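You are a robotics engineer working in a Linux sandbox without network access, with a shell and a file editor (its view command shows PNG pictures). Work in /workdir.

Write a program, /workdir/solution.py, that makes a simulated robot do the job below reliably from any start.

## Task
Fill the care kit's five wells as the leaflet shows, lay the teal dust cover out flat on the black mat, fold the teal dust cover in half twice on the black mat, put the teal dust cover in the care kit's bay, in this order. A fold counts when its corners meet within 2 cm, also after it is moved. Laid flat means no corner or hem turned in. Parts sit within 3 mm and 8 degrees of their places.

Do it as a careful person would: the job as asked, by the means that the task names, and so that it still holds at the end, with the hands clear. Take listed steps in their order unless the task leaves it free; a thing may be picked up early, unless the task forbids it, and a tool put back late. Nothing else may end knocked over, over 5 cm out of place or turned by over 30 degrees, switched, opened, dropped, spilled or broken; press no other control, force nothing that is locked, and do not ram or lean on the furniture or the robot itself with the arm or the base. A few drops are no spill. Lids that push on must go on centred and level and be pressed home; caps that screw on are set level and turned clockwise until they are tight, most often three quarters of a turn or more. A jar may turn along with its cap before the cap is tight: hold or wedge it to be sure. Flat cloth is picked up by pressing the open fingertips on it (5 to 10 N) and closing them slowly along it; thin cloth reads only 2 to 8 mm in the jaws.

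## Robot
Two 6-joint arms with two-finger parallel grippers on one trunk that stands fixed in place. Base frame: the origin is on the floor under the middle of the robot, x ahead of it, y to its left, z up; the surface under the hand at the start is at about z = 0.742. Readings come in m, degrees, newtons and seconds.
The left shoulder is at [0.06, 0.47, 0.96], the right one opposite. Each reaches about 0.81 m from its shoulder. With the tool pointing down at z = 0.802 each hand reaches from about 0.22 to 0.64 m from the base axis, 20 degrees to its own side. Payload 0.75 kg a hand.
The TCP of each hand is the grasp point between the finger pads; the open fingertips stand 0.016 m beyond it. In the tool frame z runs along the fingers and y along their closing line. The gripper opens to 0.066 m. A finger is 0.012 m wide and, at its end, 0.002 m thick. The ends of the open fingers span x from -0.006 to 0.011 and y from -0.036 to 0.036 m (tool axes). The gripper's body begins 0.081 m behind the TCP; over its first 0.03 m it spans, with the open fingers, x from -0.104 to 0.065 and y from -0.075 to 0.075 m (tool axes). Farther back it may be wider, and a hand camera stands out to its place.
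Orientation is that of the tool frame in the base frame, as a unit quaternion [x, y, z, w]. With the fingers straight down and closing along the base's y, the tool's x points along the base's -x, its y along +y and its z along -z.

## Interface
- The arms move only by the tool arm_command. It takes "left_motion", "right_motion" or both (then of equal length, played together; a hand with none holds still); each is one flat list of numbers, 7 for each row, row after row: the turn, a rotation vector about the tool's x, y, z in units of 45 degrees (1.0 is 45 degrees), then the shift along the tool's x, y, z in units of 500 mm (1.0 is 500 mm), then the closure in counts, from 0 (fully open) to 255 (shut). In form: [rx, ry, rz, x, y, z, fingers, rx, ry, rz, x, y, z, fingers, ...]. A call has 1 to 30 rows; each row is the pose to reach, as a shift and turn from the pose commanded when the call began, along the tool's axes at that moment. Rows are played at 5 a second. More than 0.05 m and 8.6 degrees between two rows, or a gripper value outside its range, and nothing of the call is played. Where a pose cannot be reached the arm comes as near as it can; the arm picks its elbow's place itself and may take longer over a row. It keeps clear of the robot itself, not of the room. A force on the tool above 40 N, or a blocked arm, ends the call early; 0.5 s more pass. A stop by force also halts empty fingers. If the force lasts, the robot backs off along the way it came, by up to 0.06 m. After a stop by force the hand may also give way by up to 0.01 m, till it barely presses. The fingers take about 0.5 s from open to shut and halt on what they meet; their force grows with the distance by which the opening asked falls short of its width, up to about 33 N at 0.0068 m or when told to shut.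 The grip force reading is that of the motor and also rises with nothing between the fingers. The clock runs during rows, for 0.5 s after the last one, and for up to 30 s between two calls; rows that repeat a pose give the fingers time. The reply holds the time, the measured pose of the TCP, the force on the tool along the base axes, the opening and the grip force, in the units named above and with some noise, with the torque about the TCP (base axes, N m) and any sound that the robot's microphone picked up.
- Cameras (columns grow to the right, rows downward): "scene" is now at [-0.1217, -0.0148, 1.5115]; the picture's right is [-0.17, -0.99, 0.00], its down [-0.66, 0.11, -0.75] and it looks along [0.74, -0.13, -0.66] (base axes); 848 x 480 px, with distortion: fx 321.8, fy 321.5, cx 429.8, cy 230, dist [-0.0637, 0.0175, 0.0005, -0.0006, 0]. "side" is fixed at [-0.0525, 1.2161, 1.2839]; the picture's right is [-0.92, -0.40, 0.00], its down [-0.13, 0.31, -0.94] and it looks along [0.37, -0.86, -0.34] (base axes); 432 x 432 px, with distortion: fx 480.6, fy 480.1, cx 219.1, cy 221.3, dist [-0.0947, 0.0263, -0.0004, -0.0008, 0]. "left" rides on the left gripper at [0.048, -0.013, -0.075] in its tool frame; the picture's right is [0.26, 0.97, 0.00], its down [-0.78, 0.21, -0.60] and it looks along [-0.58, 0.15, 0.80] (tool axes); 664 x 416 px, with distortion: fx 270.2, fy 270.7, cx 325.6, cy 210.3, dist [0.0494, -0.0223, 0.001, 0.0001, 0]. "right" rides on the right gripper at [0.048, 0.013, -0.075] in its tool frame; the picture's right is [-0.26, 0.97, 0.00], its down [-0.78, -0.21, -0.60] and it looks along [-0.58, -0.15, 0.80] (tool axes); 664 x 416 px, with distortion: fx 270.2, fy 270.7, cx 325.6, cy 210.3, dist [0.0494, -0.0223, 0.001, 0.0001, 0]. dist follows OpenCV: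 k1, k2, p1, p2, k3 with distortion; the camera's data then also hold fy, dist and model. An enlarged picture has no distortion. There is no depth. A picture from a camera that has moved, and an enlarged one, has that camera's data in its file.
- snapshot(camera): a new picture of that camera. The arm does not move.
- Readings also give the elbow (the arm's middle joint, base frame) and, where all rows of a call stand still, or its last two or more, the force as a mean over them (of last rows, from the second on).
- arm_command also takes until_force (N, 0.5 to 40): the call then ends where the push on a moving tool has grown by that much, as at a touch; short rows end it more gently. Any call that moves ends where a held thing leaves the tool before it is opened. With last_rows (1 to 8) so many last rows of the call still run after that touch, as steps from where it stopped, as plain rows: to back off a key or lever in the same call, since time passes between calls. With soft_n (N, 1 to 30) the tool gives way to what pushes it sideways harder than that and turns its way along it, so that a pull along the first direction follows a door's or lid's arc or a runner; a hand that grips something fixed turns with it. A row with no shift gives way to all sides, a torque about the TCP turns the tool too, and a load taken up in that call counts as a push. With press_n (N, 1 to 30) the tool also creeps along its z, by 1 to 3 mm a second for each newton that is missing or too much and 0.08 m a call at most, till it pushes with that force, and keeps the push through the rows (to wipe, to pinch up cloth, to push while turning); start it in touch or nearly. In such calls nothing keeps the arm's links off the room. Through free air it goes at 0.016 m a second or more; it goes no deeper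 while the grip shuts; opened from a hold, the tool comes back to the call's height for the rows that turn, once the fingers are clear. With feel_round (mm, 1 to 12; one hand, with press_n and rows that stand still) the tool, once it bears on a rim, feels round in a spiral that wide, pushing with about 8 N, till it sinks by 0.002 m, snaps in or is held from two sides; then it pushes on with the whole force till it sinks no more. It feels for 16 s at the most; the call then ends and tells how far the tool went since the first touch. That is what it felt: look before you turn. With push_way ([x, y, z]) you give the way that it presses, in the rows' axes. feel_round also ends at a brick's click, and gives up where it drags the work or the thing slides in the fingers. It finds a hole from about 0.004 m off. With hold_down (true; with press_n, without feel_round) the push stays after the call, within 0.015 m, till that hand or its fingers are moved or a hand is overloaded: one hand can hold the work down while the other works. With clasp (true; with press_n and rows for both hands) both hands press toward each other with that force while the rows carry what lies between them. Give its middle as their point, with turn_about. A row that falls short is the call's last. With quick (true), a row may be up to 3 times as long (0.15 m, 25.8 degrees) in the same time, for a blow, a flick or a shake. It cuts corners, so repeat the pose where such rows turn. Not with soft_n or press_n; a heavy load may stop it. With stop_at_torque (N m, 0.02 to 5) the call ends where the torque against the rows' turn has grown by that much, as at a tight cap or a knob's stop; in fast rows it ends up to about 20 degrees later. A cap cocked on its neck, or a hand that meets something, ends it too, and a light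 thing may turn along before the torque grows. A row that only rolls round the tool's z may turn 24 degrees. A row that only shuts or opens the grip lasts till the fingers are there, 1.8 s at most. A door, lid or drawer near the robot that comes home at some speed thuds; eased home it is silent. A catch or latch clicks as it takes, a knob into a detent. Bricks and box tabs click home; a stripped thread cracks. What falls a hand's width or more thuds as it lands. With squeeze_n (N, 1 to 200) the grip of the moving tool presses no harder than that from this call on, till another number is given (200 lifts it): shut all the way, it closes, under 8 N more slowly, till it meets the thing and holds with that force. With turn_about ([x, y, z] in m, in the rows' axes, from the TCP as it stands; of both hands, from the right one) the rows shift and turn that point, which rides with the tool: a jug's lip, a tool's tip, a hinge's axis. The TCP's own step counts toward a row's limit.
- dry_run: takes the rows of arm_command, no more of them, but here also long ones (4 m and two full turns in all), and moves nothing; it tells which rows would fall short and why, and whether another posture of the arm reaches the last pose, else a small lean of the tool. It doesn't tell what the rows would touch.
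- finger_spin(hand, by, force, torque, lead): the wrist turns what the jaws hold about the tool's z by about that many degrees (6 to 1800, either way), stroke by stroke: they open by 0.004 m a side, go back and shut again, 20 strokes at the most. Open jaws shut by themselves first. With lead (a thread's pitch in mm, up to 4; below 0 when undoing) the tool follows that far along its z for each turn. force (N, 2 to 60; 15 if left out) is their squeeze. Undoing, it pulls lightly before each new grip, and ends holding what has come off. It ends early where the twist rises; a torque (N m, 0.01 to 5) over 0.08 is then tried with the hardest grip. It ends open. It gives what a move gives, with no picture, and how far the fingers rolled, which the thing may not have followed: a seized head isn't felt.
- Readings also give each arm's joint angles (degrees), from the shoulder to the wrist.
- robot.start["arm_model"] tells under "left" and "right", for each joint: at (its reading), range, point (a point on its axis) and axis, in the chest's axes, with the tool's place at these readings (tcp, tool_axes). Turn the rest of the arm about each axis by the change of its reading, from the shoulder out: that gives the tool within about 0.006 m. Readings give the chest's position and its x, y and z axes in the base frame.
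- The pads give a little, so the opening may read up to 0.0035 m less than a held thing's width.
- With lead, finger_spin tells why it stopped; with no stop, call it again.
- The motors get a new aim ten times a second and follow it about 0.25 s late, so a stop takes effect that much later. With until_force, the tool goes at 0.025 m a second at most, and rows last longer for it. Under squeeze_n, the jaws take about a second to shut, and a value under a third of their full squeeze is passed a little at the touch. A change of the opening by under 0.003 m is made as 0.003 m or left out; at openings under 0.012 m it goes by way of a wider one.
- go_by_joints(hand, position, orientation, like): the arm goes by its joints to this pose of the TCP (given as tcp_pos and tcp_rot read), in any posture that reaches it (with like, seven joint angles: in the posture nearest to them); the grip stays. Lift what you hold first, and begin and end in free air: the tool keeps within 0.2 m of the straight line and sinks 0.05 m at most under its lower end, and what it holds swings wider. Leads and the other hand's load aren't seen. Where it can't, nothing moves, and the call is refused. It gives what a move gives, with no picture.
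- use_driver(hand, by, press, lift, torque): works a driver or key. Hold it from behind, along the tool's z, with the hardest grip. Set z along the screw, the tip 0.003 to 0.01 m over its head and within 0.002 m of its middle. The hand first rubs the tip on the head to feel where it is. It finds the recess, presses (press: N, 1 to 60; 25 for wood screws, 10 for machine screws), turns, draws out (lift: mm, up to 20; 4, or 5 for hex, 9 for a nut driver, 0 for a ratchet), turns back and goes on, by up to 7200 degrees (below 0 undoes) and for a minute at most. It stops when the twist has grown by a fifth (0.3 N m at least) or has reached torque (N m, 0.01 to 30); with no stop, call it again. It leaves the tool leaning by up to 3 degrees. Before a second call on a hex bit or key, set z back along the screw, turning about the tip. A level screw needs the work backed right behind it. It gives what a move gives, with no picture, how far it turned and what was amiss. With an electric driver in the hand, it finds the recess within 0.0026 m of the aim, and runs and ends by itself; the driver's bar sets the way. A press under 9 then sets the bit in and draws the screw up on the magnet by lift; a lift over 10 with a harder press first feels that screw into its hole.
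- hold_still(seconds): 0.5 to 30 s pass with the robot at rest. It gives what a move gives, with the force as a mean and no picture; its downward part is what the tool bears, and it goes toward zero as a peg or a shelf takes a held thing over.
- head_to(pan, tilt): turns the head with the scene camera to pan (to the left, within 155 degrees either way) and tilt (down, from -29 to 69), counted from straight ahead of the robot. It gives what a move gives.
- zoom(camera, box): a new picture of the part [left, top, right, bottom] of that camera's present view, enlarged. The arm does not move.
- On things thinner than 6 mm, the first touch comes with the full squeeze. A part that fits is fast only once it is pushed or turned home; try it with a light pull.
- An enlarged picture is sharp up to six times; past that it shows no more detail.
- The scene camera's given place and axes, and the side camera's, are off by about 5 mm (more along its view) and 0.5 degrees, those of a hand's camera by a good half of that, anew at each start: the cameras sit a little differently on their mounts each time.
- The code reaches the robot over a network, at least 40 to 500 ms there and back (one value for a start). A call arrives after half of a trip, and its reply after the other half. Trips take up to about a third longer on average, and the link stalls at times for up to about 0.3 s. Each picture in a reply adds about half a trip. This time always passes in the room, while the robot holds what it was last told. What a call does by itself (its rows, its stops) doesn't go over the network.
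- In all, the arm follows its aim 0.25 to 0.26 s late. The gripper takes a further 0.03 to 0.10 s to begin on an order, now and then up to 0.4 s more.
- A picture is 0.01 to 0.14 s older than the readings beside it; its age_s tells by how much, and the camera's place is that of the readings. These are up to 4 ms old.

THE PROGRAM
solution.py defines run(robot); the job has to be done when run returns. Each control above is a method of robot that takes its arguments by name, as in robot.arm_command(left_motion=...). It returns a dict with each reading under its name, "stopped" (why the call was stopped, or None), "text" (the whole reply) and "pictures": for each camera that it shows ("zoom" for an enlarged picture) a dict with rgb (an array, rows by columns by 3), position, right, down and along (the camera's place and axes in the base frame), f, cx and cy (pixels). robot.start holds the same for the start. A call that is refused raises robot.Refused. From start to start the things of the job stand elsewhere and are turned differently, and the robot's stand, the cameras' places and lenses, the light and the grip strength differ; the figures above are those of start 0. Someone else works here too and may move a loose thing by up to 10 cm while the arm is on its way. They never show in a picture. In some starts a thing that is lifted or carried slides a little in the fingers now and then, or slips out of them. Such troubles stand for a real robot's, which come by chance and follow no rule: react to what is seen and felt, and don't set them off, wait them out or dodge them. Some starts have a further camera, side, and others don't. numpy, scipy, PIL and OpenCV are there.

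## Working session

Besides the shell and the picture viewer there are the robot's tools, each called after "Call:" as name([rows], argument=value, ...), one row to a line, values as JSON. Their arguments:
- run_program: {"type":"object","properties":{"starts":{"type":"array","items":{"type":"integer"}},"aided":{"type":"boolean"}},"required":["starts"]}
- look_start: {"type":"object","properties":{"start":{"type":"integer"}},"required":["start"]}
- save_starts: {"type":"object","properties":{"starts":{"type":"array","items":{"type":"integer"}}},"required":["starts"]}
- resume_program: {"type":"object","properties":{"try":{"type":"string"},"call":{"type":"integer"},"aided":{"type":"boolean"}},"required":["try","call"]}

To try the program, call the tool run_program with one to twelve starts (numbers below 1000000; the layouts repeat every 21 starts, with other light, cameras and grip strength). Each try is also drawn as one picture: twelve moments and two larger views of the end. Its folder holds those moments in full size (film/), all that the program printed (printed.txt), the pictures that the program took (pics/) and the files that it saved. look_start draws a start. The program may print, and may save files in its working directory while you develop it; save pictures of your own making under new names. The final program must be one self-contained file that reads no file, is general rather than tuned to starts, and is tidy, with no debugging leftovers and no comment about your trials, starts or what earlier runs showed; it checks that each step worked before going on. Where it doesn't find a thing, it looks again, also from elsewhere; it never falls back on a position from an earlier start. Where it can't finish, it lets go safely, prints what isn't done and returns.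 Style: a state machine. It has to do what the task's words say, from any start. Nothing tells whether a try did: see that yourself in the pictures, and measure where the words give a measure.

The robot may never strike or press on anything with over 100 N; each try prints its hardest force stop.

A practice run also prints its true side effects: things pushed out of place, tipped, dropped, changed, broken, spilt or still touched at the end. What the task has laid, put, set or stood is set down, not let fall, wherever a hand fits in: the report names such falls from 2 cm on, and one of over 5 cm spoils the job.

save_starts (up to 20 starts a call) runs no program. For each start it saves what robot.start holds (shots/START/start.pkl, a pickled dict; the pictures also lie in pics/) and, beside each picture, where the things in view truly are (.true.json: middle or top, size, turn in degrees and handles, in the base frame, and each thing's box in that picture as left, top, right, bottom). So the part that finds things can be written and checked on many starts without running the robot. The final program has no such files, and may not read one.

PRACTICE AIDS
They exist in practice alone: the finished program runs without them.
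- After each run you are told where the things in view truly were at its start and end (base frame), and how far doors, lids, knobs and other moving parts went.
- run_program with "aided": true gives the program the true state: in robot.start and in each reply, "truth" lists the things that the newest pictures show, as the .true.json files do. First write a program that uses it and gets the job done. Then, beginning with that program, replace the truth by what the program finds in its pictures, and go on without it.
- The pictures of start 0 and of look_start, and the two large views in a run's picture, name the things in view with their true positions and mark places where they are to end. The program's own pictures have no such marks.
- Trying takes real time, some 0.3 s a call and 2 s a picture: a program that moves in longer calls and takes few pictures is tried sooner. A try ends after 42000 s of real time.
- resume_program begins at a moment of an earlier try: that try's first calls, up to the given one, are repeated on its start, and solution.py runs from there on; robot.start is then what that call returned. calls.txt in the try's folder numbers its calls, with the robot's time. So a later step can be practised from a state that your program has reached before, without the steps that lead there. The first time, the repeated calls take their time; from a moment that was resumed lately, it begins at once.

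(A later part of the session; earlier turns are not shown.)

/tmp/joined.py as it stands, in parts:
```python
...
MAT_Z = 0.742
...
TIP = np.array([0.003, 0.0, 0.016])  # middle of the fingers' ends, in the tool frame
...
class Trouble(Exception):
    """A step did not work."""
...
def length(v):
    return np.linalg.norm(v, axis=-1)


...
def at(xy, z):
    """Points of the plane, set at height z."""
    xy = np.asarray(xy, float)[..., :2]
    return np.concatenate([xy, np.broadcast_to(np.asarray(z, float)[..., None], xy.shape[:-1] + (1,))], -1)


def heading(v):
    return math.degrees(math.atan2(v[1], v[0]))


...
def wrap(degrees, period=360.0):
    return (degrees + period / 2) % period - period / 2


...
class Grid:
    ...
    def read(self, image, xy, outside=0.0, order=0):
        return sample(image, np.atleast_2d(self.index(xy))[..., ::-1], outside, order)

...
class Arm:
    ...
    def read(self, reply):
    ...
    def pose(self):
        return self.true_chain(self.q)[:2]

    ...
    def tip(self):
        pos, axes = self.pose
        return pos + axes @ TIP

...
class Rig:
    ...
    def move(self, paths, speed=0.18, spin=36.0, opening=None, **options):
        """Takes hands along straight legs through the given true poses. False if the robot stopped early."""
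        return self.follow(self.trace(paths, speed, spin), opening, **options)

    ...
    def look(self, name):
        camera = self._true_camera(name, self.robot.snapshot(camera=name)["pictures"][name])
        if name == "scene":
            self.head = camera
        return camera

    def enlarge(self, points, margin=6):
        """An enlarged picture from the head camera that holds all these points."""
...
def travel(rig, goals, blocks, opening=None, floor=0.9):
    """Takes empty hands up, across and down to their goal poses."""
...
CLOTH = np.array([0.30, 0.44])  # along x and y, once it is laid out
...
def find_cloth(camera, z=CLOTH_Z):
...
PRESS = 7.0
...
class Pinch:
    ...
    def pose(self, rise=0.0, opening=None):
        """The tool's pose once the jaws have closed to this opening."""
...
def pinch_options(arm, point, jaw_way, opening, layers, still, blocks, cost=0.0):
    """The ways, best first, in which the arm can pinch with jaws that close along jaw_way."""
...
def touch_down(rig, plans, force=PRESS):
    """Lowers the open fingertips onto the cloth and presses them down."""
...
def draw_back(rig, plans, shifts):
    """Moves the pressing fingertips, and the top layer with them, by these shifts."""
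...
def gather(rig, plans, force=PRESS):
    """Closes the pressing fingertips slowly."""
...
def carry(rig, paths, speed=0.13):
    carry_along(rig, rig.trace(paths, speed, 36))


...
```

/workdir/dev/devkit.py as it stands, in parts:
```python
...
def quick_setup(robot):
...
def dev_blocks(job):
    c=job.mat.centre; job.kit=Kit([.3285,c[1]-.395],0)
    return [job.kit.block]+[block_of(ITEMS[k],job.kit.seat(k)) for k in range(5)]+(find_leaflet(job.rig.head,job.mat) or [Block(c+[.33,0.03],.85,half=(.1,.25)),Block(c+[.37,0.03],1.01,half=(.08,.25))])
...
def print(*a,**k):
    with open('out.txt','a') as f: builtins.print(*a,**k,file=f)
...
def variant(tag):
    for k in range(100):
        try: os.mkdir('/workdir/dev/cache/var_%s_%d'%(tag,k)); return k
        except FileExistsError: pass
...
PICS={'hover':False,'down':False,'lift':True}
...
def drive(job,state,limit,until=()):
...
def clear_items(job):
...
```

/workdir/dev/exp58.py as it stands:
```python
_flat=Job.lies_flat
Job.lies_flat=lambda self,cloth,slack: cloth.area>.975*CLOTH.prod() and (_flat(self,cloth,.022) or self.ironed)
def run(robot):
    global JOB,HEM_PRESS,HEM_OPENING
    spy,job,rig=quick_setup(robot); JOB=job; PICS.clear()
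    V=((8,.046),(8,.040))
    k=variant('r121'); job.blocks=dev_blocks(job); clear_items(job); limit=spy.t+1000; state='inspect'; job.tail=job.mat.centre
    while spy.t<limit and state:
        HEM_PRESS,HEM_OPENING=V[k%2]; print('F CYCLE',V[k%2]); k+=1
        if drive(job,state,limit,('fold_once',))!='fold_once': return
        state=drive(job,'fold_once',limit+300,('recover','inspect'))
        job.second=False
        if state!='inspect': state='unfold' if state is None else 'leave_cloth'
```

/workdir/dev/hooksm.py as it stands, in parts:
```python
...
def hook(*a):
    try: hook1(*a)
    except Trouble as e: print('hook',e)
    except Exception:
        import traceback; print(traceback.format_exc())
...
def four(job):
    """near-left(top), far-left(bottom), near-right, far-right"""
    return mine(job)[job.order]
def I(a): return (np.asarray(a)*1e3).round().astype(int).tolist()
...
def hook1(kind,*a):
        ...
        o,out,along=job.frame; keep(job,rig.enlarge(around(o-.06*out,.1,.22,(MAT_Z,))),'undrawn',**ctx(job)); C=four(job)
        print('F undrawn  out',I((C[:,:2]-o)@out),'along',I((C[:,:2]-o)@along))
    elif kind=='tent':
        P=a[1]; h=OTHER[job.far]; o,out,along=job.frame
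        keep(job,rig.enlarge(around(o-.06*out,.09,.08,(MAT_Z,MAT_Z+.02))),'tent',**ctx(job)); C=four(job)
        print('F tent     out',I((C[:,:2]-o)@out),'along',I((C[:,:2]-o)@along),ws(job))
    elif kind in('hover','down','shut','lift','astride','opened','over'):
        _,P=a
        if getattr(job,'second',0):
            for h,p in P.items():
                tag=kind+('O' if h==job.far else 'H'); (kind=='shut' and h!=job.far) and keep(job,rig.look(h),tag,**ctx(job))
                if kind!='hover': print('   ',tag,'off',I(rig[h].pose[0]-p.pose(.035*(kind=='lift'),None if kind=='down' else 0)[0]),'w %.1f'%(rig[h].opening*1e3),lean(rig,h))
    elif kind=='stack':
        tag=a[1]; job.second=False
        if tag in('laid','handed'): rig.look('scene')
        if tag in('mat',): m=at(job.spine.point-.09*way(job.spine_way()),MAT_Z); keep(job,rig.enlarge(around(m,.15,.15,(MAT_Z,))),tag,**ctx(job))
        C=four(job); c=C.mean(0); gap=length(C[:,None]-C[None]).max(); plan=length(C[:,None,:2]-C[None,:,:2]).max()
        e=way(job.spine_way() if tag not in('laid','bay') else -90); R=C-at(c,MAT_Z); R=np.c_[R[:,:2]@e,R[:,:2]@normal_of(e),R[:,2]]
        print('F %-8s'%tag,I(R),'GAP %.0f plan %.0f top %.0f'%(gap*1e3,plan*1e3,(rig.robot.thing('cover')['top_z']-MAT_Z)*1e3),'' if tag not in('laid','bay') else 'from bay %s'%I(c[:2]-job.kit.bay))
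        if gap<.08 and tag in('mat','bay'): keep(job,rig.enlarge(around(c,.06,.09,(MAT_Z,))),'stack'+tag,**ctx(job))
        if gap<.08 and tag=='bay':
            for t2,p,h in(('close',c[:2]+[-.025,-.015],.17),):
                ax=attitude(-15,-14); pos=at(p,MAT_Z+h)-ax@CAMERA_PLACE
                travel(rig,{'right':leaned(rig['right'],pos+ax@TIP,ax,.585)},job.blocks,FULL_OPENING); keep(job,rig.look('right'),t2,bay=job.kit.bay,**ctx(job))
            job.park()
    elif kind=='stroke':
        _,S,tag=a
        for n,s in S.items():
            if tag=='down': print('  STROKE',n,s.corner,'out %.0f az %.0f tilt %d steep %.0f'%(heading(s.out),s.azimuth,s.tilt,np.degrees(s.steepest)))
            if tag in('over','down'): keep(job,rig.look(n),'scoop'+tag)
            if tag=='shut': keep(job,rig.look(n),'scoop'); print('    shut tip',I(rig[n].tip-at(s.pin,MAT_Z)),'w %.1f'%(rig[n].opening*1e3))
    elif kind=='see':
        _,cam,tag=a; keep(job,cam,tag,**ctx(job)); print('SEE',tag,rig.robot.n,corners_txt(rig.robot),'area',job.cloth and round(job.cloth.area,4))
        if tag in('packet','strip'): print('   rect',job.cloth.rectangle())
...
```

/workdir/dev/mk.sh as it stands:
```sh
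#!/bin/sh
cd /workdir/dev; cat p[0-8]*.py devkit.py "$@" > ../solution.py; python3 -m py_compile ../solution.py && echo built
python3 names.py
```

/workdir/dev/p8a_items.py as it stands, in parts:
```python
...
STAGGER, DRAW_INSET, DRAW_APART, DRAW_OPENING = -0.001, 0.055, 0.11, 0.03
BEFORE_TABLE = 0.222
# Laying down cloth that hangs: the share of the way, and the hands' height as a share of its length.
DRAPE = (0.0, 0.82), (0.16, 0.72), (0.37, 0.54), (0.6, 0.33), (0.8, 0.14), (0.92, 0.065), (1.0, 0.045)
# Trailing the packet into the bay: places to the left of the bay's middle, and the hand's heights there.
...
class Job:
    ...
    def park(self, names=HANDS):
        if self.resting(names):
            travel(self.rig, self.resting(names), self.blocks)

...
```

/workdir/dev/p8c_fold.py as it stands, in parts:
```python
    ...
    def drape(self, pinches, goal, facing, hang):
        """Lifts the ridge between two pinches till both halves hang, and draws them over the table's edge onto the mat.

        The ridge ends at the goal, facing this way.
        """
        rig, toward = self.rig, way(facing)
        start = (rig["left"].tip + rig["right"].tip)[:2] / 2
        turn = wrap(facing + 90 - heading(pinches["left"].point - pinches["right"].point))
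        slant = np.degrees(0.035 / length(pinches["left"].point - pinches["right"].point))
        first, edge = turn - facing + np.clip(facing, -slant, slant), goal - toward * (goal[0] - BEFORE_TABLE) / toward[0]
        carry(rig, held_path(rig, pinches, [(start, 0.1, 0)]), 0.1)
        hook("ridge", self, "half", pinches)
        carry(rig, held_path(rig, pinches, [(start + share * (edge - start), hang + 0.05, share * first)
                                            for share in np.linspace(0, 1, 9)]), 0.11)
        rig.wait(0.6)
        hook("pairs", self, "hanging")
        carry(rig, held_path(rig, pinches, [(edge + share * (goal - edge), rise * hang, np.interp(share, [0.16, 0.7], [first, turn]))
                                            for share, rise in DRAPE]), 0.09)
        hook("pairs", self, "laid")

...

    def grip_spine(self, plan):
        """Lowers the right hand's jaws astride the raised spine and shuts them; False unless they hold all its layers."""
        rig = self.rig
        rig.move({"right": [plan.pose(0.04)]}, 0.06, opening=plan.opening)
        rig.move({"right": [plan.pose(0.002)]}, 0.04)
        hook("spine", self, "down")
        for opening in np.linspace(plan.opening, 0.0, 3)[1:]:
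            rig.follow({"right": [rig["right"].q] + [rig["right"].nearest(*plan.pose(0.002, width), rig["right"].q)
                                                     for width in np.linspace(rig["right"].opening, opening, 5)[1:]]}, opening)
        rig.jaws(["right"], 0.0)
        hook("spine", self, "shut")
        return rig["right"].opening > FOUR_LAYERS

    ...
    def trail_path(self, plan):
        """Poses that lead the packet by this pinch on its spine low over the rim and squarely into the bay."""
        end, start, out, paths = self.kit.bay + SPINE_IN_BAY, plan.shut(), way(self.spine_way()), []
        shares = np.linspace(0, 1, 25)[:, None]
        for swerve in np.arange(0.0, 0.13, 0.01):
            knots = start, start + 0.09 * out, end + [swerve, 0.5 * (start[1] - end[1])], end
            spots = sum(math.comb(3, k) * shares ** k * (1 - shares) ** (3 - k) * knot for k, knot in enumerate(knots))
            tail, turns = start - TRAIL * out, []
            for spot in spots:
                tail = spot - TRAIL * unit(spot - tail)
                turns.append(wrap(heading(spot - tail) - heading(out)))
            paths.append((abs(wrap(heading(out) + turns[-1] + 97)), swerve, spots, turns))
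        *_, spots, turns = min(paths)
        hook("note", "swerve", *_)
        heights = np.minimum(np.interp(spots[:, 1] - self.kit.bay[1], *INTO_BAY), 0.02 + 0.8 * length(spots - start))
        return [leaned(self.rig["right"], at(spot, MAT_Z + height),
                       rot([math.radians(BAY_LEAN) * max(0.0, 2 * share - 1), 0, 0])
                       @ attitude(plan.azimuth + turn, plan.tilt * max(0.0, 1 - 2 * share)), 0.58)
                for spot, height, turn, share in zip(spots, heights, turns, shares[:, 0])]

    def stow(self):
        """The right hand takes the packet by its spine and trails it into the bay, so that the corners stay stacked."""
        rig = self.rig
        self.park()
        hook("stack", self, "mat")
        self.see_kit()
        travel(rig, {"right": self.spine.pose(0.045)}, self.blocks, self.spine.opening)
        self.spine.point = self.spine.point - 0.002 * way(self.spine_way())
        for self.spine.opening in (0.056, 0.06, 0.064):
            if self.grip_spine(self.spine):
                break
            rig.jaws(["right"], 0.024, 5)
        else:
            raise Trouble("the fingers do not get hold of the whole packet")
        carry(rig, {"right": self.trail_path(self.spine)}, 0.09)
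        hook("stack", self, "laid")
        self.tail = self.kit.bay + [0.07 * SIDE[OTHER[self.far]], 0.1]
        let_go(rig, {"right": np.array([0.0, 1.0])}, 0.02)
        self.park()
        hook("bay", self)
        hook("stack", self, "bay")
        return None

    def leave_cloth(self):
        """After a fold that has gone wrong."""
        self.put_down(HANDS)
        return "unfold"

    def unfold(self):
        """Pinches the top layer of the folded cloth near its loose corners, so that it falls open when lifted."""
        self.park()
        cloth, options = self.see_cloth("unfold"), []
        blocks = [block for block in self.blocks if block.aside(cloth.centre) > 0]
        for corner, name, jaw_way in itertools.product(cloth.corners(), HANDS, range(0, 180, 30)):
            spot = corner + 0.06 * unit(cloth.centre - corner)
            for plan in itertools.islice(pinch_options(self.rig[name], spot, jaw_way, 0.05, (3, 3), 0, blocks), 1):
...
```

```bash
cd /workdir/dev; python3 - <<'EOF'
import re
s=open('p8c_fold.py').read()
s=s.replace('''        slant = np.degrees(0.035 / length(pinches["left"].point - pinches["right"].point))
        first, edge = turn - facing + np.clip(facing, -slant, slant), goal - toward * (goal[0] - BEFORE_TABLE) / toward[0]
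''','''        first, edge = turn - facing, goal - toward * (goal[0] - BEFORE_TABLE) / toward[0]
''')
s=s.replace("np.interp(share, [0.16, 0.7], [first, turn])","np.interp(share, [0.2, 0.7], [first, turn])")
s=s.replace('''    def grip_spine(self, plan):
''','''    def grip_spine(self, plan, force=0.0):
''')
s=s.replace('''        rig.move({"right": [plan.pose(0.002)]}, 0.04)
        hook("spine", self, "down")
        for opening in np.linspace(plan.opening, 0.0, 3)[1:]:
''','''        if force:
            touch_down(rig, {"right": plan}, force)
            gather(rig, {"right": plan}, force)
        else:
            rig.move({"right": [plan.pose(0.002)]}, 0.04)
        for opening in np.linspace(plan.opening, 0.0, 3)[1:] if not force else ():
''')
s=s.replace("if self.grip_spine(self.spine):\n                break","if self.grip_spine(self.spine, REGRIP):\n                break")
s=s.replace('''        carry(rig, {"right": self.trail_path(self.spine)}, 0.09)
''','''        hook("stack", self, "regripped")
        path = self.trail_path(self.spine)
        half = int(np.argmin([abs(pos[1] - self.kit.bay[1]) for pos, _ in path]))
        carry(rig, {"right": path[:half + 1]}, 0.09)
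        hook("stack", self, "half")
        shifts = np.linspace(0, self.squaring(path[-1]), len(path) - half)
        carry(rig, {"right": [(pos + [shift, 0, 0], axes) for shift, (pos, axes) in zip(shifts, path[half:])]}, 0.07)
''')
s=s.replace('''    def stow(self):
''','''    def squaring(self, end):
        """How far along x the packet's way has to end from this pose, for its tail to come in squarely behind the hand."""
        tip, (x, y) = self.rig["right"].tip, self.kit.bay
        cloth = find_cloth(self.rig.enlarge(at([[x + a, y + b] for a in (-0.2, 0.2) for b in (-0.02, 0.28)], MAT_Z)), MAT_Z + 0.02)
        tail = [] if cloth is None else cloth.grid.xy[cloth.mask & (cloth.grid.xy[..., 1] > tip[1] + 0.13)]
        if len(tail) < 1000:
            return 0.0
        goal = np.clip(tip[0] + 0.9 * (tail[:, 0].mean() - tip[0]), x - 0.06, x + 0.05)
        hook("note", "squaring", tip.round(3), tail.mean(0).round(3), goal - (end[0] + end[1] @ TIP)[0])
        return goal - (end[0] + end[1] @ TIP)[0]

    def stow(self):
''')
s=s.replace('''        hook("note", "swerve", *_)
''','''        hook("note", "swerve", *_)
        turns = np.array(turns) * wrap(-90 - heading(out)) / turns[-1]
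''')
s=s.replace('''        hook("stack", self, "bay")
        return None
''','''        hook("stack", self, "bay")
        return "tidy"

    def nudge(self, corner, outs, shift):
        """Presses the packet's top layer near this corner, and slides it by the shift; outs are its hems' outward ways."""
        rig, blocks = self.rig, [block for block in self.blocks if block is not self.kit.block]
        spot = corner - 0.032 * outs[0] - 0.036 * outs[1]
        plan = next(pinch_options(rig["right"], spot, heading(outs[1]), DRAW_OPENING, (5, 5), 0, blocks), None)
        if plan is None:
            raise Trouble("the right hand cannot reach the packet's corner")
        travel(rig, {"right": plan.pose(0.055)}, self.blocks, DRAW_OPENING)
        touch_down(rig, {"right": plan}, 0.6 * PRESS)
        draw_back(rig, {"right": plan}, {"right": shift})
        rig.move({"right": [plan.pose(0.06)]}, 0.06)
''')
open('p8c_fold.py','w').write(s)
s=open('p8a_items.py').read()
s=s.replace("BEFORE_TABLE = 0.222","BEFORE_TABLE, REGRIP = 0.2, 0.0")
s=s.replace("DRAPE = (0.0, 0.82), (0.16, 0.72), (0.37, 0.54), (0.6, 0.33),","DRAPE = (0.0, 0.72), (0.2, 0.68), (0.4, 0.54), (0.62, 0.33),")
open('p8a_items.py','w').write(s)
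s=open('hooksm.py').read()
s=s.replace("if tag in('laid','handed'): rig.look('scene')","if tag in('laid','handed','regripped','half'): rig.look('scene')")
s=s.replace("tag not in('laid','bay') else -90","tag not in('laid','bay','half','tidy') else -90")
s=s.replace("if gap<.08 and tag=='bay':","if gap<.08 and tag in('bay','tidy'):")
s=s.replace("            job.park()\n    elif kind=='stroke'","    elif kind=='stroke'")
s=s.replace("if getattr(job,'second',0):","if getattr(job,'second',0) and 0:")
open('hooksm.py','w').write(s)
open('exp59.py','w').write('''_flat=Job.lies_flat
Job.lies_flat=lambda self,cloth,slack: cloth.area>.975*CLOTH.prod() and (_flat(self,cloth,.022) or self.ironed)
def tidy(job):
    k=0 if job.far=='left' else 2
    for i in range(3):
        C=four(job); rest=np.delete(C,k,0)[:,:2]; d=np.median(rest,0)-C[k,:2]
        if length(d)>.05 or (length(d)<.005 and i): break
        if length(d)<.005: d=np.array([0,.004])
        print('F nudge',I(d)); job.nudge(C[k,:2],(np.array([0,1.]),np.array([-1. if k==0 else 1.,0])),d*1.1)
        job.rig.look('right'); hook('stack',job,'tidy')
    job.park(); hook('bay',job)
Job.tidy=tidy
def run(robot):
    global JOB,REGRIP
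    spy,job,rig=quick_setup(robot); JOB=job; PICS.clear()
    k=variant('r122'); job.blocks=dev_blocks(job); clear_items(job); limit=spy.t+450; state='inspect'; job.tail=job.mat.centre
    while spy.t<limit and state:
        REGRIP=(0.,5.)[k%2]; print('F CYCLE',REGRIP); k+=1
        if drive(job,state,limit,('fold_once',))!='fold_once': return
        state=drive(job,'fold_once',limit+300,('recover','inspect'))
        job.second=False
        if state!='inspect': state=None if state is None else 'leave_cloth'
''')
EOF
./mk.sh hooksm.py exp59.py; cat mock47.py | head -40; sed -i 's/^def see_noop.*//' mock52.py; python3 mock52.py "[0,1,2,4]" "Job.squaring=lambda s,e:-.03; Job.tidy=lambda s:s.nudge(s.kit.bay+[-.08*SIDE[s.far],.095],(np.array([0,1.]),np.array([-1.*SIDE[s.far],0])),np.array([0,.01]))" | grep -v "^\["
```

```text
built
undefined []
from mock import *
G=off.__dict__
Rig.enlarge=lambda *a:None; Rig.look=lambda *a:None; Rig.allows=lambda s,n,p: heading(s[n].true_chain(p[-1])[1][:,2])*SIDE[n]<-105
Job.see_corner=lambda self,near,*a: near+(.006*self.out+.01*self.along if a[1]=='tail' else 0); Job.see_kit=lambda s:None
G['print']=lambda *a,**k:None
CS={0:.12,6:.12,8:.12,9:.12,13:.12,15:.12,17:.12,19:.12,1:.07,2:-.18}
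def real(n):
    c=CS.get(n,-.08); m,job=make(n,c); s=m.start['pictures']['scene']; d=pickle.load(open('/workdir/dev/cache/cal_%.1f_%.1f_%.1f.pkl'%(s['f'],s['cx'],s['cy']),'rb'))
    for h in HANDS: job.rig[h].fit=d[h]
    job.mat=Mat(*d['mat']); m.held=.0035; return m,job,c
def report(m,job,k0):
    T=m.trace[k0:] or [m.q]; P=[{h:job.rig[h].true_chain(r[h])[:2] for h in HANDS} for r in T]
    g=min(hand_gap(p[h],.03,job.blocks[1:]) for p in P[::2] for h in HANDS); b=min(between_hands(*p.values(),0.) for p in P)
    return 't%.0f g%.0f b%.0f '%(m.t,g*1e3,b*1e3)+' '.join('%s str %.3f q5 %.2f ln %.0f'%(h[0],max(job.rig[h].stretch(*p[h]) for p in P),min(abs(r[h][4]) for r in T),np.degrees(np.arccos(-max(p[h][1][2,2] for p in P)))) for h in HANDS)
if __name__=='__main__':
  exec(sys.argv[2],G)
  for n in eval(sys.argv[1]):
    m,job,c=real(n); print('=====',n,c,job.mat.centre); x,y=job.mat.centre
    job.cloth=find_cloth(top_camera(rect(x-.165,x+.135,y-.215,y+.225),c)); state=sys.argv[3] if len(sys.argv)>3 else 'fold_once'
    def see(tag):
        if tag=='inspect': return job.cloth
        t,e,n=job.tail,job.along,job.out; return find_cloth(top_camera(np.array([t,t-.22*e,t-.22*e-.15*n,t-.15*n]),c))
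    job.see_cloth=see
    while state:
        try:
            k0=len(m.trace); s0=state; state=getattr(job,state)()
            if s0 not in('inspect','take_corner'): print('  ',s0,report(m,job,k0))
        except Trouble as e: print('  ',s0,'TROUBLE',e); break
        except Exception: traceback.print_exc(limit=-4); break
===== 0 0.12 [0.4804 0.1259]
   fold_once t35 g33 b100 l str 0.467 q5 0.70 ln 3 r str 0.585 q5 0.89 ln 10
   bare_hem t56 g59 b70 l str 0.468 q5 0.80 ln 1 r str 0.581 q5 1.05 ln 12
   fold_twice t98 g22 b21 l str 0.583 q5 0.82 ln 24 r str 0.580 q5 0.14 ln 34
   leans [array([23., -3.]), array([ 0., 32.])]
   ('swerve', 6.641415293514484, np.float64(0.12))
   ('handover', 25, 53.01773923582877, 34)
   take_spine t125 g21 b24 l str 0.588 q5 0.79 ln 36 r str 0.498 q5 0.18 ln 35
   ('swerve', 6.946957682873233, np.float64(0.12))
   stow t156 g35 b100 l str 0.408 q5 1.55 ln 0 r str 0.579 q5 0.31 ln 35
   tidy t168 g47 b100 l str 0.408 q5 1.55 ln 0 r str 0.505 q5 0.93 ln 1
===== 1 0.07 [0.4834 0.0737]
   fold_once t35 g70 b100 l str 0.494 q5 0.73 ln 1 r str 0.587 q5 0.91 ln 12
   bare_hem t55 g59 b69 l str 0.473 q5 0.84 ln 1 r str 0.585 q5 1.09 ln 12
   fold_twice t97 g23 b17 l str 0.584 q5 0.87 ln 24 r str 0.584 q5 0.16 ln 34
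   leans [array([23., -3.]), array([-0., 32.])]
   ('swerve', 4.1719148359707106, np.float64(0.12))
   ('handover', 15, 53.01207538550369, 40)
   take_spine t125 g26 b20 l str 0.584 q5 0.83 ln 32 r str 0.490 q5 0.21 ln 41
   ('swerve', 4.4720601737307675, np.float64(0.12))
   stow t155 g25 b100 l str 0.412 q5 1.57 ln 0 r str 0.575 q5 0.19 ln 40
   tidy t170 g46 b100 l str 0.412 q5 1.57 ln 0 r str 0.487 q5 0.89 ln 1
===== 2 -0.18 [ 0.4753 -0.1775]
   fold_once t36 g45 b100 l str 0.585 q5 0.48 ln 23 r str 0.454 q5 0.71 ln 4
   bare_hem t56 g59 b69 l str 0.584 q5 1.06 ln 23 r str 0.471 q5 0.81 ln 1
   fold_twice t97 g23 b16 l str 0.583 q5 0.39 ln 34 r str 0.580 q5 1.06 ln 8
   leans [array([ -0., -32.]), array([-0.,  0.])]
   ('swerve', 0.32342923372635823, np.float64(0.11))
   ('handover', 0, 264.7324919212925, -34)
   take_spine t127 g20 b26 l str 0.567 q5 0.89 ln 34 r str 0.583 q5 0.87 ln 35
   ('swerve', 0.1424588276822476, np.float64(0.12))
   stow t165 g20 b100 l str 0.411 q5 1.52 ln 0 r str 0.573 q5 0.70 ln 35
   tidy t176 g80 b100 l str 0.411 q5 1.52 ln 0 r str 0.527 q5 0.99 ln 1
===== 4 -0.08 [ 0.4824 -0.0839]
   fold_once t35 g54 b100 l str 0.586 q5 0.88 ln 10 r str 0.486 q5 0.70 ln 3
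   bare_hem t55 g59 b70 l str 0.585 q5 1.05 ln 12 r str 0.467 q5 0.80 ln 1
   fold_twice t96 g23 b20 l str 0.584 q5 0.41 ln 36 r str 0.582 q5 1.05 ln 6
   leans [array([  3., -33.]), array([-0.,  0.])]
   ('swerve', 0.33067087371563275, np.float64(0.12))
   ('handover', 0, 255.34760322033367, -28)
   take_spine t126 g35 b23 l str 0.582 q5 1.01 ln 36 r str 0.576 q5 0.82 ln 29
   ('swerve', 0.6521038601417217, np.float64(0.12))
   stow t161 g35 b100 l str 0.409 q5 1.55 ln 0 r str 0.576 q5 0.67 ln 29
   tidy t174 g76 b100 l str 0.409 q5 1.55 ln 0 r str 0.522 q5 0.97 ln 1
```

Call:
run_program(starts=[0,3,5,6,9,10,12,13,15,16,17,18], aided=true)

```text
start 0: the program ran to its end; ended at 500 s after 215 calls; force stops 0; side effects: none; picture: runs/122_start0/film.png
truly, at the start (base frame, m): small grease tub middle [0.309, 0.429, 0.764], turned 64.0 degrees; oil dropper bottle middle [0.455, 0.404, 0.789], turned -153.0 degrees; spare tap tube middle [0.472, 0.466, 0.784], turned -106.0 degrees; push grease gun middle [0.605, 0.455, 0.789], turned 47.0 degrees; fuse vial middle [0.557, 0.459, 0.768], turned -100.0 degrees; teal dust cover middle [0.506, 0.051, 0.767], its own corners [[0.529, 0.1, 0.743], [0.612, 0.043, 0.744], [0.464, 0.088, 0.779], [0.361, 0.024, 0.743]], 18% lying open; black mat top [0.48, 0.12, 0.742], turned -90.0 degrees; care kit's bay top [0.515, -0.275, 0.744], turned -90.0 degrees; care kit case middle [0.482, -0.275, 0.757], turned -90.0 degrees
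truly, at the end (base frame, m): small grease tub middle [0.329, 0.593, 0.764], turned 62.0 degrees; oil dropper bottle middle [0.455, 0.58, 0.789], turned -153.0 degrees; spare tap tube middle [0.508, 0.605, 0.751], turned -17.0 degrees; push grease gun middle [0.616, 0.621, 0.754], turned -20.0 degrees; fuse vial middle [0.572, 0.521, 0.748], turned 163.0 degrees; teal dust cover middle [0.456, 0.13, 0.745], its own corners [[0.301, -0.087, 0.743], [0.605, -0.072, 0.758], [0.604, 0.335, 0.768], [0.319, 0.35, 0.743]], 93% lying open; black mat top [0.48, 0.12, 0.742], turned -90.0 degrees; care kit's bay top [0.516, -0.279, 0.744], turned -91.0 degrees; care kit case middle [0.483, -0.279, 0.757], turned -91.0 degrees; care kit leaflet middle [0.797, 0.247, 0.873], turned -87.0 degrees

start 3: the program ran to its end; ended at 483 s after 207 calls; force stops 0; side effects: kit cover is still touched; picture: runs/122_start3/film.png
truly, at the start (base frame, m): small grease tub middle [0.44, 0.466, 0.764], turned 74.0 degrees; oil dropper bottle middle [0.327, 0.223, 0.789], turned 61.0 degrees; spare tap tube middle [0.359, 0.294, 0.784], turned -77.0 degrees; push grease gun middle [0.532, 0.251, 0.789], turned 36.0 degrees; fuse vial middle [0.407, 0.275, 0.768], turned -98.0 degrees; teal dust cover middle [0.46, -0.152, 0.767], its own corners [[0.502, -0.112, 0.743], [0.579, -0.156, 0.743], [0.43, -0.1, 0.767], [0.304, -0.143, 0.743]], 20% lying open; black mat top [0.48, -0.08, 0.742], turned -90.0 degrees; care kit's bay top [0.515, -0.475, 0.744], turned -90.0 degrees
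truly, at the end (base frame, m): small grease tub middle [0.44, 0.466, 0.764], turned 74.0 degrees; oil dropper bottle middle [0.324, 0.436, 0.757], turned 6.0 degrees; spare tap tube middle [0.357, 0.405, 0.751], turned 8.0 degrees; push grease gun middle [0.522, 0.417, 0.754], turned 9.0 degrees; fuse vial middle [0.409, 0.347, 0.748], turned 180.0 degrees; teal dust cover middle [0.47, -0.216, 0.798], its own corners [[0.394, -0.103, 0.766], [0.434, -0.018, 0.794], [0.401, -0.206, 0.762], [0.497, -0.319, 0.922]], 32% lying open; black mat top [0.48, -0.08, 0.742], turned -90.0 degrees; care kit's bay top [0.516, -0.478, 0.744], turned -90.0 degrees; care kit case middle [0.483, -0.478, 0.757], turned -90.0 degrees; care kit leaflet middle [0.795, 0.004, 0.873], turned -91.0 degrees

start 5: the program ran to its end; ended at 485 s after 206 calls; force stops 0; side effects: none; picture: runs/122_start5/film.png
truly, at the start (base frame, m): small grease tub middle [0.421, 0.277, 0.764], turned -158.0 degrees; oil dropper bottle middle [0.341, 0.247, 0.789], turned -169.0 degrees; spare tap tube middle [0.401, 0.357, 0.784], turned -85.0 degrees; push grease gun middle [0.429, 0.191, 0.789], turned 27.0 degrees; fuse vial middle [0.29, 0.202, 0.768], turned -23.0 degrees; teal dust cover middle [0.522, -0.07, 0.766], its own corners [[0.559, -0.017, 0.743], [0.627, -0.089, 0.743], [0.496, -0.043, 0.797], [0.359, -0.088, 0.743]], 21% lying open; black mat top [0.48, -0.08, 0.742], turned -90.0 degrees; care kit's bay top [0.515, -0.475, 0.744], turned -90.0 degrees; care kit case middle [0.482, -0.475, 0.757], turned -90.0 degrees
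truly, at the end (base frame, m): small grease tub middle [0.424, 0.418, 0.764], turned -132.0 degrees; oil dropper bottle middle [0.345, 0.435, 0.757], turned 178.0 degrees; spare tap tube middle [0.388, 0.377, 0.784], turned -76.0 degrees; push grease gun middle [0.431, 0.369, 0.789], turned 46.0 degrees; fuse vial middle [0.299, 0.248, 0.748], turned -10.0 degrees; teal dust cover middle [0.444, -0.059, 0.744], its own corners [[0.288, 0.152, 0.753], [0.588, 0.145, 0.746], [0.597, -0.273, 0.751], [0.301, -0.282, 0.747]], 95% lying open; black mat top [0.48, -0.08, 0.742], turned -90.0 degrees; care kit's bay top [0.515, -0.475, 0.744], turned -90.0 degrees; care kit case middle [0.482, -0.475, 0.757], turned -90.0 degrees; care kit leaflet middle [0.817, -0.07, 0.873], turned -93.0 degrees

start 6: the program ran to its end; ended at 491 s after 207 calls; force stops 0; side effects: kit cover is still touched; picture: runs/122_start6/film.png
truly, at the start (base frame, m): small grease tub middle [0.476, 0.448, 0.764], turned -158.0 degrees; oil dropper bottle middle [0.375, 0.445, 0.789], turned -63.0 degrees; spare tap tube middle [0.349, 0.532, 0.784], turned -112.0 degrees; push grease gun middle [0.523, 0.556, 0.789], turned 86.0 degrees; fuse vial middle [0.319, 0.467, 0.768], turned -177.0 degrees; teal dust cover middle [0.497, 0.111, 0.766], its own corners [[0.535, 0.154, 0.743], [0.608, 0.08, 0.745], [0.532, 0.127, 0.809], [0.351, 0.154, 0.743]], 18% lying open; black mat top [0.48, 0.12, 0.742], turned -90.0 degrees; care kit's bay top [0.515, -0.275, 0.744], turned -90.0 degrees; care kit case middle [0.482, -0.275, 0.757], turned -90.0 degrees
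truly, at the end (base frame, m): small grease tub middle [0.477, 0.596, 0.764], turned -158.0 degrees; oil dropper bottle middle [0.383, 0.58, 0.789], turned -66.0 degrees; spare tap tube middle [0.343, 0.586, 0.751], turned 169.0 degrees; push grease gun middle [0.523, 0.556, 0.789], turned 86.0 degrees; fuse vial middle [0.317, 0.515, 0.748], turned 178.0 degrees; teal dust cover middle [0.497, -0.223, 0.833], its own corners [[0.385, -0.118, 0.743], [0.437, -0.156, 0.742], [0.471, -0.311, 0.942], [0.479, -0.31, 0.918]], 27% lying open; black mat top [0.48, 0.12, 0.742], turned -90.0 degrees; care kit's bay top [0.516, -0.279, 0.744], turned -90.0 degrees; care kit case middle [0.483, -0.279, 0.757], turned -90.0 degrees; care kit leaflet middle [0.824, 0.252, 0.873], turned -76.0 degrees

start 9: the program ran to its end; ended at 503 s after 210 calls; force stops 0; side effects: kit cover is still touched; picture: runs/122_start9/film.png
truly, at the start (base frame, m): small grease tub middle [0.562, 0.521, 0.764], turned -133.0 degrees; oil dropper bottle middle [0.638, 0.433, 0.789], turned -114.0 degrees; spare tap tube middle [0.364, 0.471, 0.784], turned -114.0 degrees; push grease gun middle [0.297, 0.509, 0.789], turned -42.0 degrees; fuse vial middle [0.58, 0.452, 0.768], turned -174.0 degrees; teal dust cover middle [0.523, 0.168, 0.766], its own corners [[0.565, 0.214, 0.743], [0.634, 0.138, 0.743], [0.53, 0.21, 0.81], [0.359, 0.206, 0.743]], 21% lying open; black mat top [0.48, 0.12, 0.742], turned -90.0 degrees; care kit's bay top [0.515, -0.275, 0.744], turned -90.0 degrees; care kit case middle [0.482, -0.275, 0.757], turned -90.0 degrees
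truly, at the end (base frame, m): small grease tub middle [0.564, 0.599, 0.764], turned -133.0 degrees; oil dropper bottle middle [0.641, 0.582, 0.789], turned -127.0 degrees; spare tap tube middle [0.346, 0.578, 0.751], turned -28.0 degrees; push grease gun middle [0.315, 0.604, 0.754], turned -13.0 degrees; fuse vial middle [0.586, 0.491, 0.748], turned 178.0 degrees; teal dust cover middle [0.496, 0.099, 0.751], its own corners [[0.363, 0.185, 0.786], [0.606, 0.247, 0.743], [0.369, 0.083, 0.744], [0.499, -0.071, 0.747]], 39% lying open; black mat top [0.48, 0.12, 0.742], turned -90.0 degrees; care kit's bay top [0.516, -0.278, 0.744], turned -90.0 degrees

start 10: the program ran to its end; ended at 490 s after 199 calls; force stops 0; side effects: kit cover is still touched; picture: runs/122_start10/film.png
truly, at the start (base frame, m): small grease tub middle [0.395, 0.421, 0.764], turned -59.0 degrees; oil dropper bottle middle [0.548, 0.208, 0.789], turned -84.0 degrees; spare tap tube middle [0.321, 0.266, 0.784], turned -54.0 degrees; push grease gun middle [0.402, 0.249, 0.789], turned 126.0 degrees; fuse vial middle [0.3, 0.203, 0.768], turned -14.0 degrees; teal dust cover middle [0.534, -0.094, 0.767], its own corners [[0.539, -0.053, 0.748], [0.649, -0.088, 0.743], [0.49, -0.056, 0.779], [0.368, -0.116, 0.743]], 20% lying open; black mat top [0.48, -0.08, 0.742], turned -90.0 degrees; care kit's bay top [0.515, -0.475, 0.744], turned -90.0 degrees; care kit case middle [0.482, -0.475, 0.757], turned -90.0 degrees
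truly, at the end (base frame, m): small grease tub middle [0.395, 0.424, 0.764], turned -58.0 degrees; oil dropper bottle middle [0.547, 0.435, 0.757], turned -175.0 degrees; spare tap tube middle [0.288, 0.421, 0.751], turned -41.0 degrees; push grease gun middle [0.448, 0.393, 0.754], turned 143.0 degrees; fuse vial middle [0.284, 0.362, 0.748], turned -42.0 degrees; teal dust cover middle [0.524, -0.439, 0.849], its own corners [[0.561, -0.362, 0.745], [0.545, -0.362, 0.775], [0.508, -0.46, 0.816], [0.571, -0.42, 1.035]], 14% lying open; black mat top [0.48, -0.08, 0.742], turned -90.0 degrees; care kit's bay top [0.516, -0.477, 0.744], turned -90.0 degrees; care kit case middle [0.483, -0.477, 0.757], turned -90.0 degrees

start 12: the program ran to its end; ended at 498 s after 167 calls; force stops 0; side effects: kit cover is still touched; picture: runs/122_start12/film.png
truly, at the start (base frame, m): small grease tub middle [0.497, 0.286, 0.764], turned -96.0 degrees; oil dropper bottle middle [0.426, 0.233, 0.789], turned -78.0 degrees; spare tap tube middle [0.369, 0.347, 0.784], turned -106.0 degrees; push grease gun middle [0.641, 0.233, 0.789], turned -95.0 degrees; fuse vial middle [0.444, 0.296, 0.768], turned 12.0 degrees; teal dust cover middle [0.49, -0.142, 0.766], its own corners [[0.509, -0.081, 0.743], [0.598, -0.139, 0.743], [0.477, -0.097, 0.805], [0.331, -0.162, 0.743]], 20% lying open; black mat top [0.48, -0.08, 0.742], turned -90.0 degrees; care kit's bay top [0.515, -0.475, 0.744], turned -90.0 degrees; care kit case middle [0.482, -0.475, 0.757], turned -90.0 degrees
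truly, at the end (base frame, m): small grease tub middle [0.496, 0.392, 0.764], turned -73.0 degrees; oil dropper bottle middle [0.418, 0.433, 0.757], turned 176.0 degrees; spare tap tube middle [0.369, 0.347, 0.784], turned -106.0 degrees; push grease gun middle [0.694, 0.355, 0.753], turned -56.0 degrees; fuse vial middle [0.456, 0.415, 0.748], turned 137.0 degrees; teal dust cover middle [0.476, 0.148, 0.792], its own corners [[0.449, 0.185, 0.766], [0.509, 0.317, 0.948], [0.383, 0.06, 0.743], [0.458, 0.075, 0.755]], 30% lying open; black mat top [0.48, -0.08, 0.742], turned -90.0 degrees; care kit's bay top [0.515, -0.475, 0.744], turned -90.0 degrees; care kit case middle [0.482, -0.475, 0.757], turned -90.0 degrees

start 13: the program ran to its end; ended at 504 s after 233 calls; force stops 0; side effects: kit cover is still touched; picture: runs/122_start13/film.png
truly, at the start (base frame, m): small grease tub middle [0.448, 0.451, 0.764], turned -99.0 degrees; oil dropper bottle middle [0.595, 0.437, 0.789], turned -134.0 degrees; spare tap tube middle [0.376, 0.465, 0.784], turned -88.0 degrees; push grease gun middle [0.296, 0.527, 0.789], turned -120.0 degrees; fuse vial middle [0.546, 0.397, 0.768], turned -160.0 degrees; teal dust cover middle [0.494, 0.182, 0.765], its own corners [[0.528, 0.222, 0.743], [0.587, 0.145, 0.747], [0.503, 0.224, 0.805], [0.339, 0.209, 0.743]], 19% lying open; black mat top [0.48, 0.12, 0.742], turned -90.0 degrees; care kit's bay top [0.515, -0.275, 0.744], turned -90.0 degrees; care kit case middle [0.482, -0.275, 0.757], turned -90.0 degrees
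truly, at the end (base frame, m): small grease tub middle [0.45, 0.592, 0.764], turned -101.0 degrees; oil dropper bottle middle [0.592, 0.585, 0.789], turned -125.0 degrees; spare tap tube middle [0.363, 0.605, 0.751], turned -171.0 degrees; push grease gun middle [0.328, 0.615, 0.753], turned 158.0 degrees; fuse vial middle [0.547, 0.468, 0.748], turned -175.0 degrees; teal dust cover middle [0.482, 0.137, 0.751], its own corners [[0.322, 0.206, 0.753], [0.548, 0.398, 0.787], [0.331, 0.065, 0.783], [0.499, -0.072, 0.744]], 51% lying open; black mat top [0.48, 0.12, 0.742], turned -90.0 degrees; care kit's bay top [0.515, -0.277, 0.744], turned -90.0 degrees; care kit leaflet middle [0.825, 0.293, 0.873], turned -77.0 degrees; care kit case middle [0.482, -0.277, 0.757], turned -90.0 degrees

start 15: the program ran to its end; ended at 508 s after 200 calls; force stops 0; side effects: none; picture: runs/122_start15/film.png
truly, at the start (base frame, m): small grease tub middle [0.478, 0.512, 0.764], turned -47.0 degrees; oil dropper bottle middle [0.58, 0.491, 0.789], turned 86.0 degrees; spare tap tube middle [0.395, 0.416, 0.784], turned -75.0 degrees; push grease gun middle [0.324, 0.458, 0.789], turned -50.0 degrees; fuse vial middle [0.472, 0.428, 0.768], turned 49.0 degrees; teal dust cover middle [0.471, 0.042, 0.766], its own corners [[0.495, 0.092, 0.743], [0.583, 0.058, 0.743], [0.425, 0.012, 0.779], [0.32, -0.015, 0.743]], 20% lying open; black mat top [0.48, 0.12, 0.742], turned -90.0 degrees; care kit's bay top [0.515, -0.275, 0.744], turned -90.0 degrees; care kit case middle [0.482, -0.275, 0.757], turned -90.0 degrees
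truly, at the end (base frame, m): small grease tub middle [0.479, 0.598, 0.764], turned -39.0 degrees; oil dropper bottle middle [0.574, 0.581, 0.789], turned 102.0 degrees; spare tap tube middle [0.39, 0.606, 0.751], turned 4.0 degrees; push grease gun middle [0.323, 0.621, 0.754], turned 2.0 degrees; fuse vial middle [0.516, 0.456, 0.748], turned -14.0 degrees; teal dust cover middle [0.474, 0.151, 0.749], its own corners [[0.361, 0.061, 0.762], [0.502, 0.0, 0.754], [0.496, 0.331, 0.751], [0.394, 0.365, 0.745]], 56% lying open; black mat top [0.48, 0.12, 0.742], turned -90.0 degrees; care kit's bay top [0.516, -0.279, 0.744], turned -91.0 degrees; care kit case middle [0.483, -0.279, 0.757], turned -91.0 degrees; care kit leaflet middle [0.833, 0.217, 0.873], turned -88.0 degrees

start 16: the program ran to its end; ended at 489 s after 204 calls; force stops 0; side effects: kit cover is still touched; picture: runs/122_start16/film.png
truly, at the start (base frame, m): small grease tub middle [0.4, 0.208, 0.764], turned 76.0 degrees; oil dropper bottle middle [0.547, 0.224, 0.789], turned -18.0 degrees; spare tap tube middle [0.307, 0.225, 0.784], turned -81.0 degrees; push grease gun middle [0.285, 0.3, 0.789], turned 111.0 degrees; fuse vial middle [0.569, 0.323, 0.768], turned -88.0 degrees; teal dust cover middle [0.501, -0.098, 0.766], its own corners [[0.502, -0.043, 0.743], [0.598, -0.072, 0.749], [0.442, -0.102, 0.78], [0.358, -0.174, 0.743]], 20% lying open; black mat top [0.48, -0.08, 0.742], turned -90.0 degrees; care kit's bay top [0.515, -0.475, 0.744], turned -90.0 degrees
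truly, at the end (base frame, m): small grease tub middle [0.395, 0.393, 0.764], turned 63.0 degrees; oil dropper bottle middle [0.545, 0.387, 0.789], turned -15.0 degrees; spare tap tube middle [0.305, 0.415, 0.751], turned 180.0 degrees; push grease gun middle [0.266, 0.404, 0.754], turned 15.0 degrees; fuse vial middle [0.589, 0.379, 0.748], turned -166.0 degrees; teal dust cover middle [0.534, -0.247, 0.764], its own corners [[0.499, -0.187, 0.748], [0.476, -0.347, 0.756], [0.501, -0.144, 0.743], [0.488, -0.161, 0.743]], 18% lying open; black mat top [0.48, -0.08, 0.742], turned -90.0 degrees; care kit's bay top [0.516, -0.477, 0.744], turned -90.0 degrees; care kit case middle [0.483, -0.477, 0.757], turned -90.0 degrees; care kit leaflet middle [0.801, 0.081, 0.873], turned -87.0 degrees

start 17: the program ran to its end; ended at 343 s after 157 calls; force stops 0; side effects: none; picture: runs/122_start17/film.png
truly, at the start (base frame, m): small grease tub middle [0.457, 0.537, 0.764], turned 55.0 degrees; oil dropper bottle middle [0.636, 0.515, 0.789], turned -22.0 degrees; spare tap tube middle [0.375, 0.553, 0.784], turned -77.0 degrees; push grease gun middle [0.407, 0.44, 0.789], turned 129.0 degrees; fuse vial middle [0.334, 0.512, 0.768], turned 132.0 degrees; teal dust cover middle [0.469, 0.068, 0.769], its own corners [[0.484, 0.126, 0.743], [0.574, 0.066, 0.743], [0.429, 0.102, 0.761], [0.309, 0.032, 0.743]], 20% lying open; black mat top [0.48, 0.12, 0.742], turned -90.0 degrees; care kit's bay top [0.515, -0.275, 0.744], turned -90.0 degrees; care kit case middle [0.482, -0.275, 0.757], turned -90.0 degrees
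truly, at the end (base frame, m): small grease tub middle [0.456, 0.597, 0.764], turned 65.0 degrees; oil dropper bottle middle [0.634, 0.579, 0.789], turned -17.0 degrees; spare tap tube middle [0.363, 0.596, 0.751], turned -166.0 degrees; push grease gun middle [0.4, 0.61, 0.753], turned -173.0 degrees; fuse vial middle [0.339, 0.551, 0.748], turned 174.0 degrees; teal dust cover middle [0.515, -0.286, 0.749], its own corners [[0.447, -0.18, 0.745], [0.411, -0.197, 0.746], [0.406, -0.198, 0.745], [0.41, -0.252, 0.748]], 28% lying open; black mat top [0.48, 0.12, 0.742], turned -90.0 degrees; care kit's bay top [0.516, -0.277, 0.744], turned -90.0 degrees

start 18: the program ran to its end; ended at 484 s after 218 calls; force stops 0; side effects: kit cover is still touched; picture: runs/122_start18/film.png
truly, at the start (base frame, m): small grease tub middle [0.43, 0.265, 0.764], turned 73.0 degrees; oil dropper bottle middle [0.293, 0.34, 0.789], turned 51.0 degrees; spare tap tube middle [0.368, 0.293, 0.784], turned -76.0 degrees; push grease gun middle [0.478, 0.373, 0.789], turned 173.0 degrees; fuse vial middle [0.531, 0.295, 0.768], turned 41.0 degrees; teal dust cover middle [0.507, -0.08, 0.764], its own corners [[0.527, -0.022, 0.743], [0.617, -0.068, 0.744], [0.451, -0.044, 0.753], [0.342, -0.127, 0.743]], 21% lying open; black mat top [0.48, -0.08, 0.742], turned -90.0 degrees; care kit's bay top [0.515, -0.475, 0.744], turned -90.0 degrees
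truly, at the end (base frame, m): small grease tub middle [0.426, 0.392, 0.764], turned 87.0 degrees; oil dropper bottle middle [0.293, 0.34, 0.789], turned 51.0 degrees; spare tap tube middle [0.366, 0.402, 0.751], turned 1.0 degrees; push grease gun middle [0.478, 0.373, 0.789], turned 173.0 degrees; fuse vial middle [0.529, 0.342, 0.748], turned 5.0 degrees; teal dust cover middle [0.536, -0.231, 0.77], its own corners [[0.59, -0.143, 0.749], [0.428, -0.322, 0.744], [0.562, -0.099, 0.79], [0.568, -0.15, 0.75]], 16% lying open; black mat top [0.48, -0.08, 0.742], turned -90.0 degrees; care kit's bay top [0.516, -0.477, 0.744], turned -90.0 degrees; care kit leaflet middle [0.822, -0.097, 0.873], turned -89.0 degrees; care kit case middle [0.483, -0.477, 0.757], turned -90.0 degrees
```

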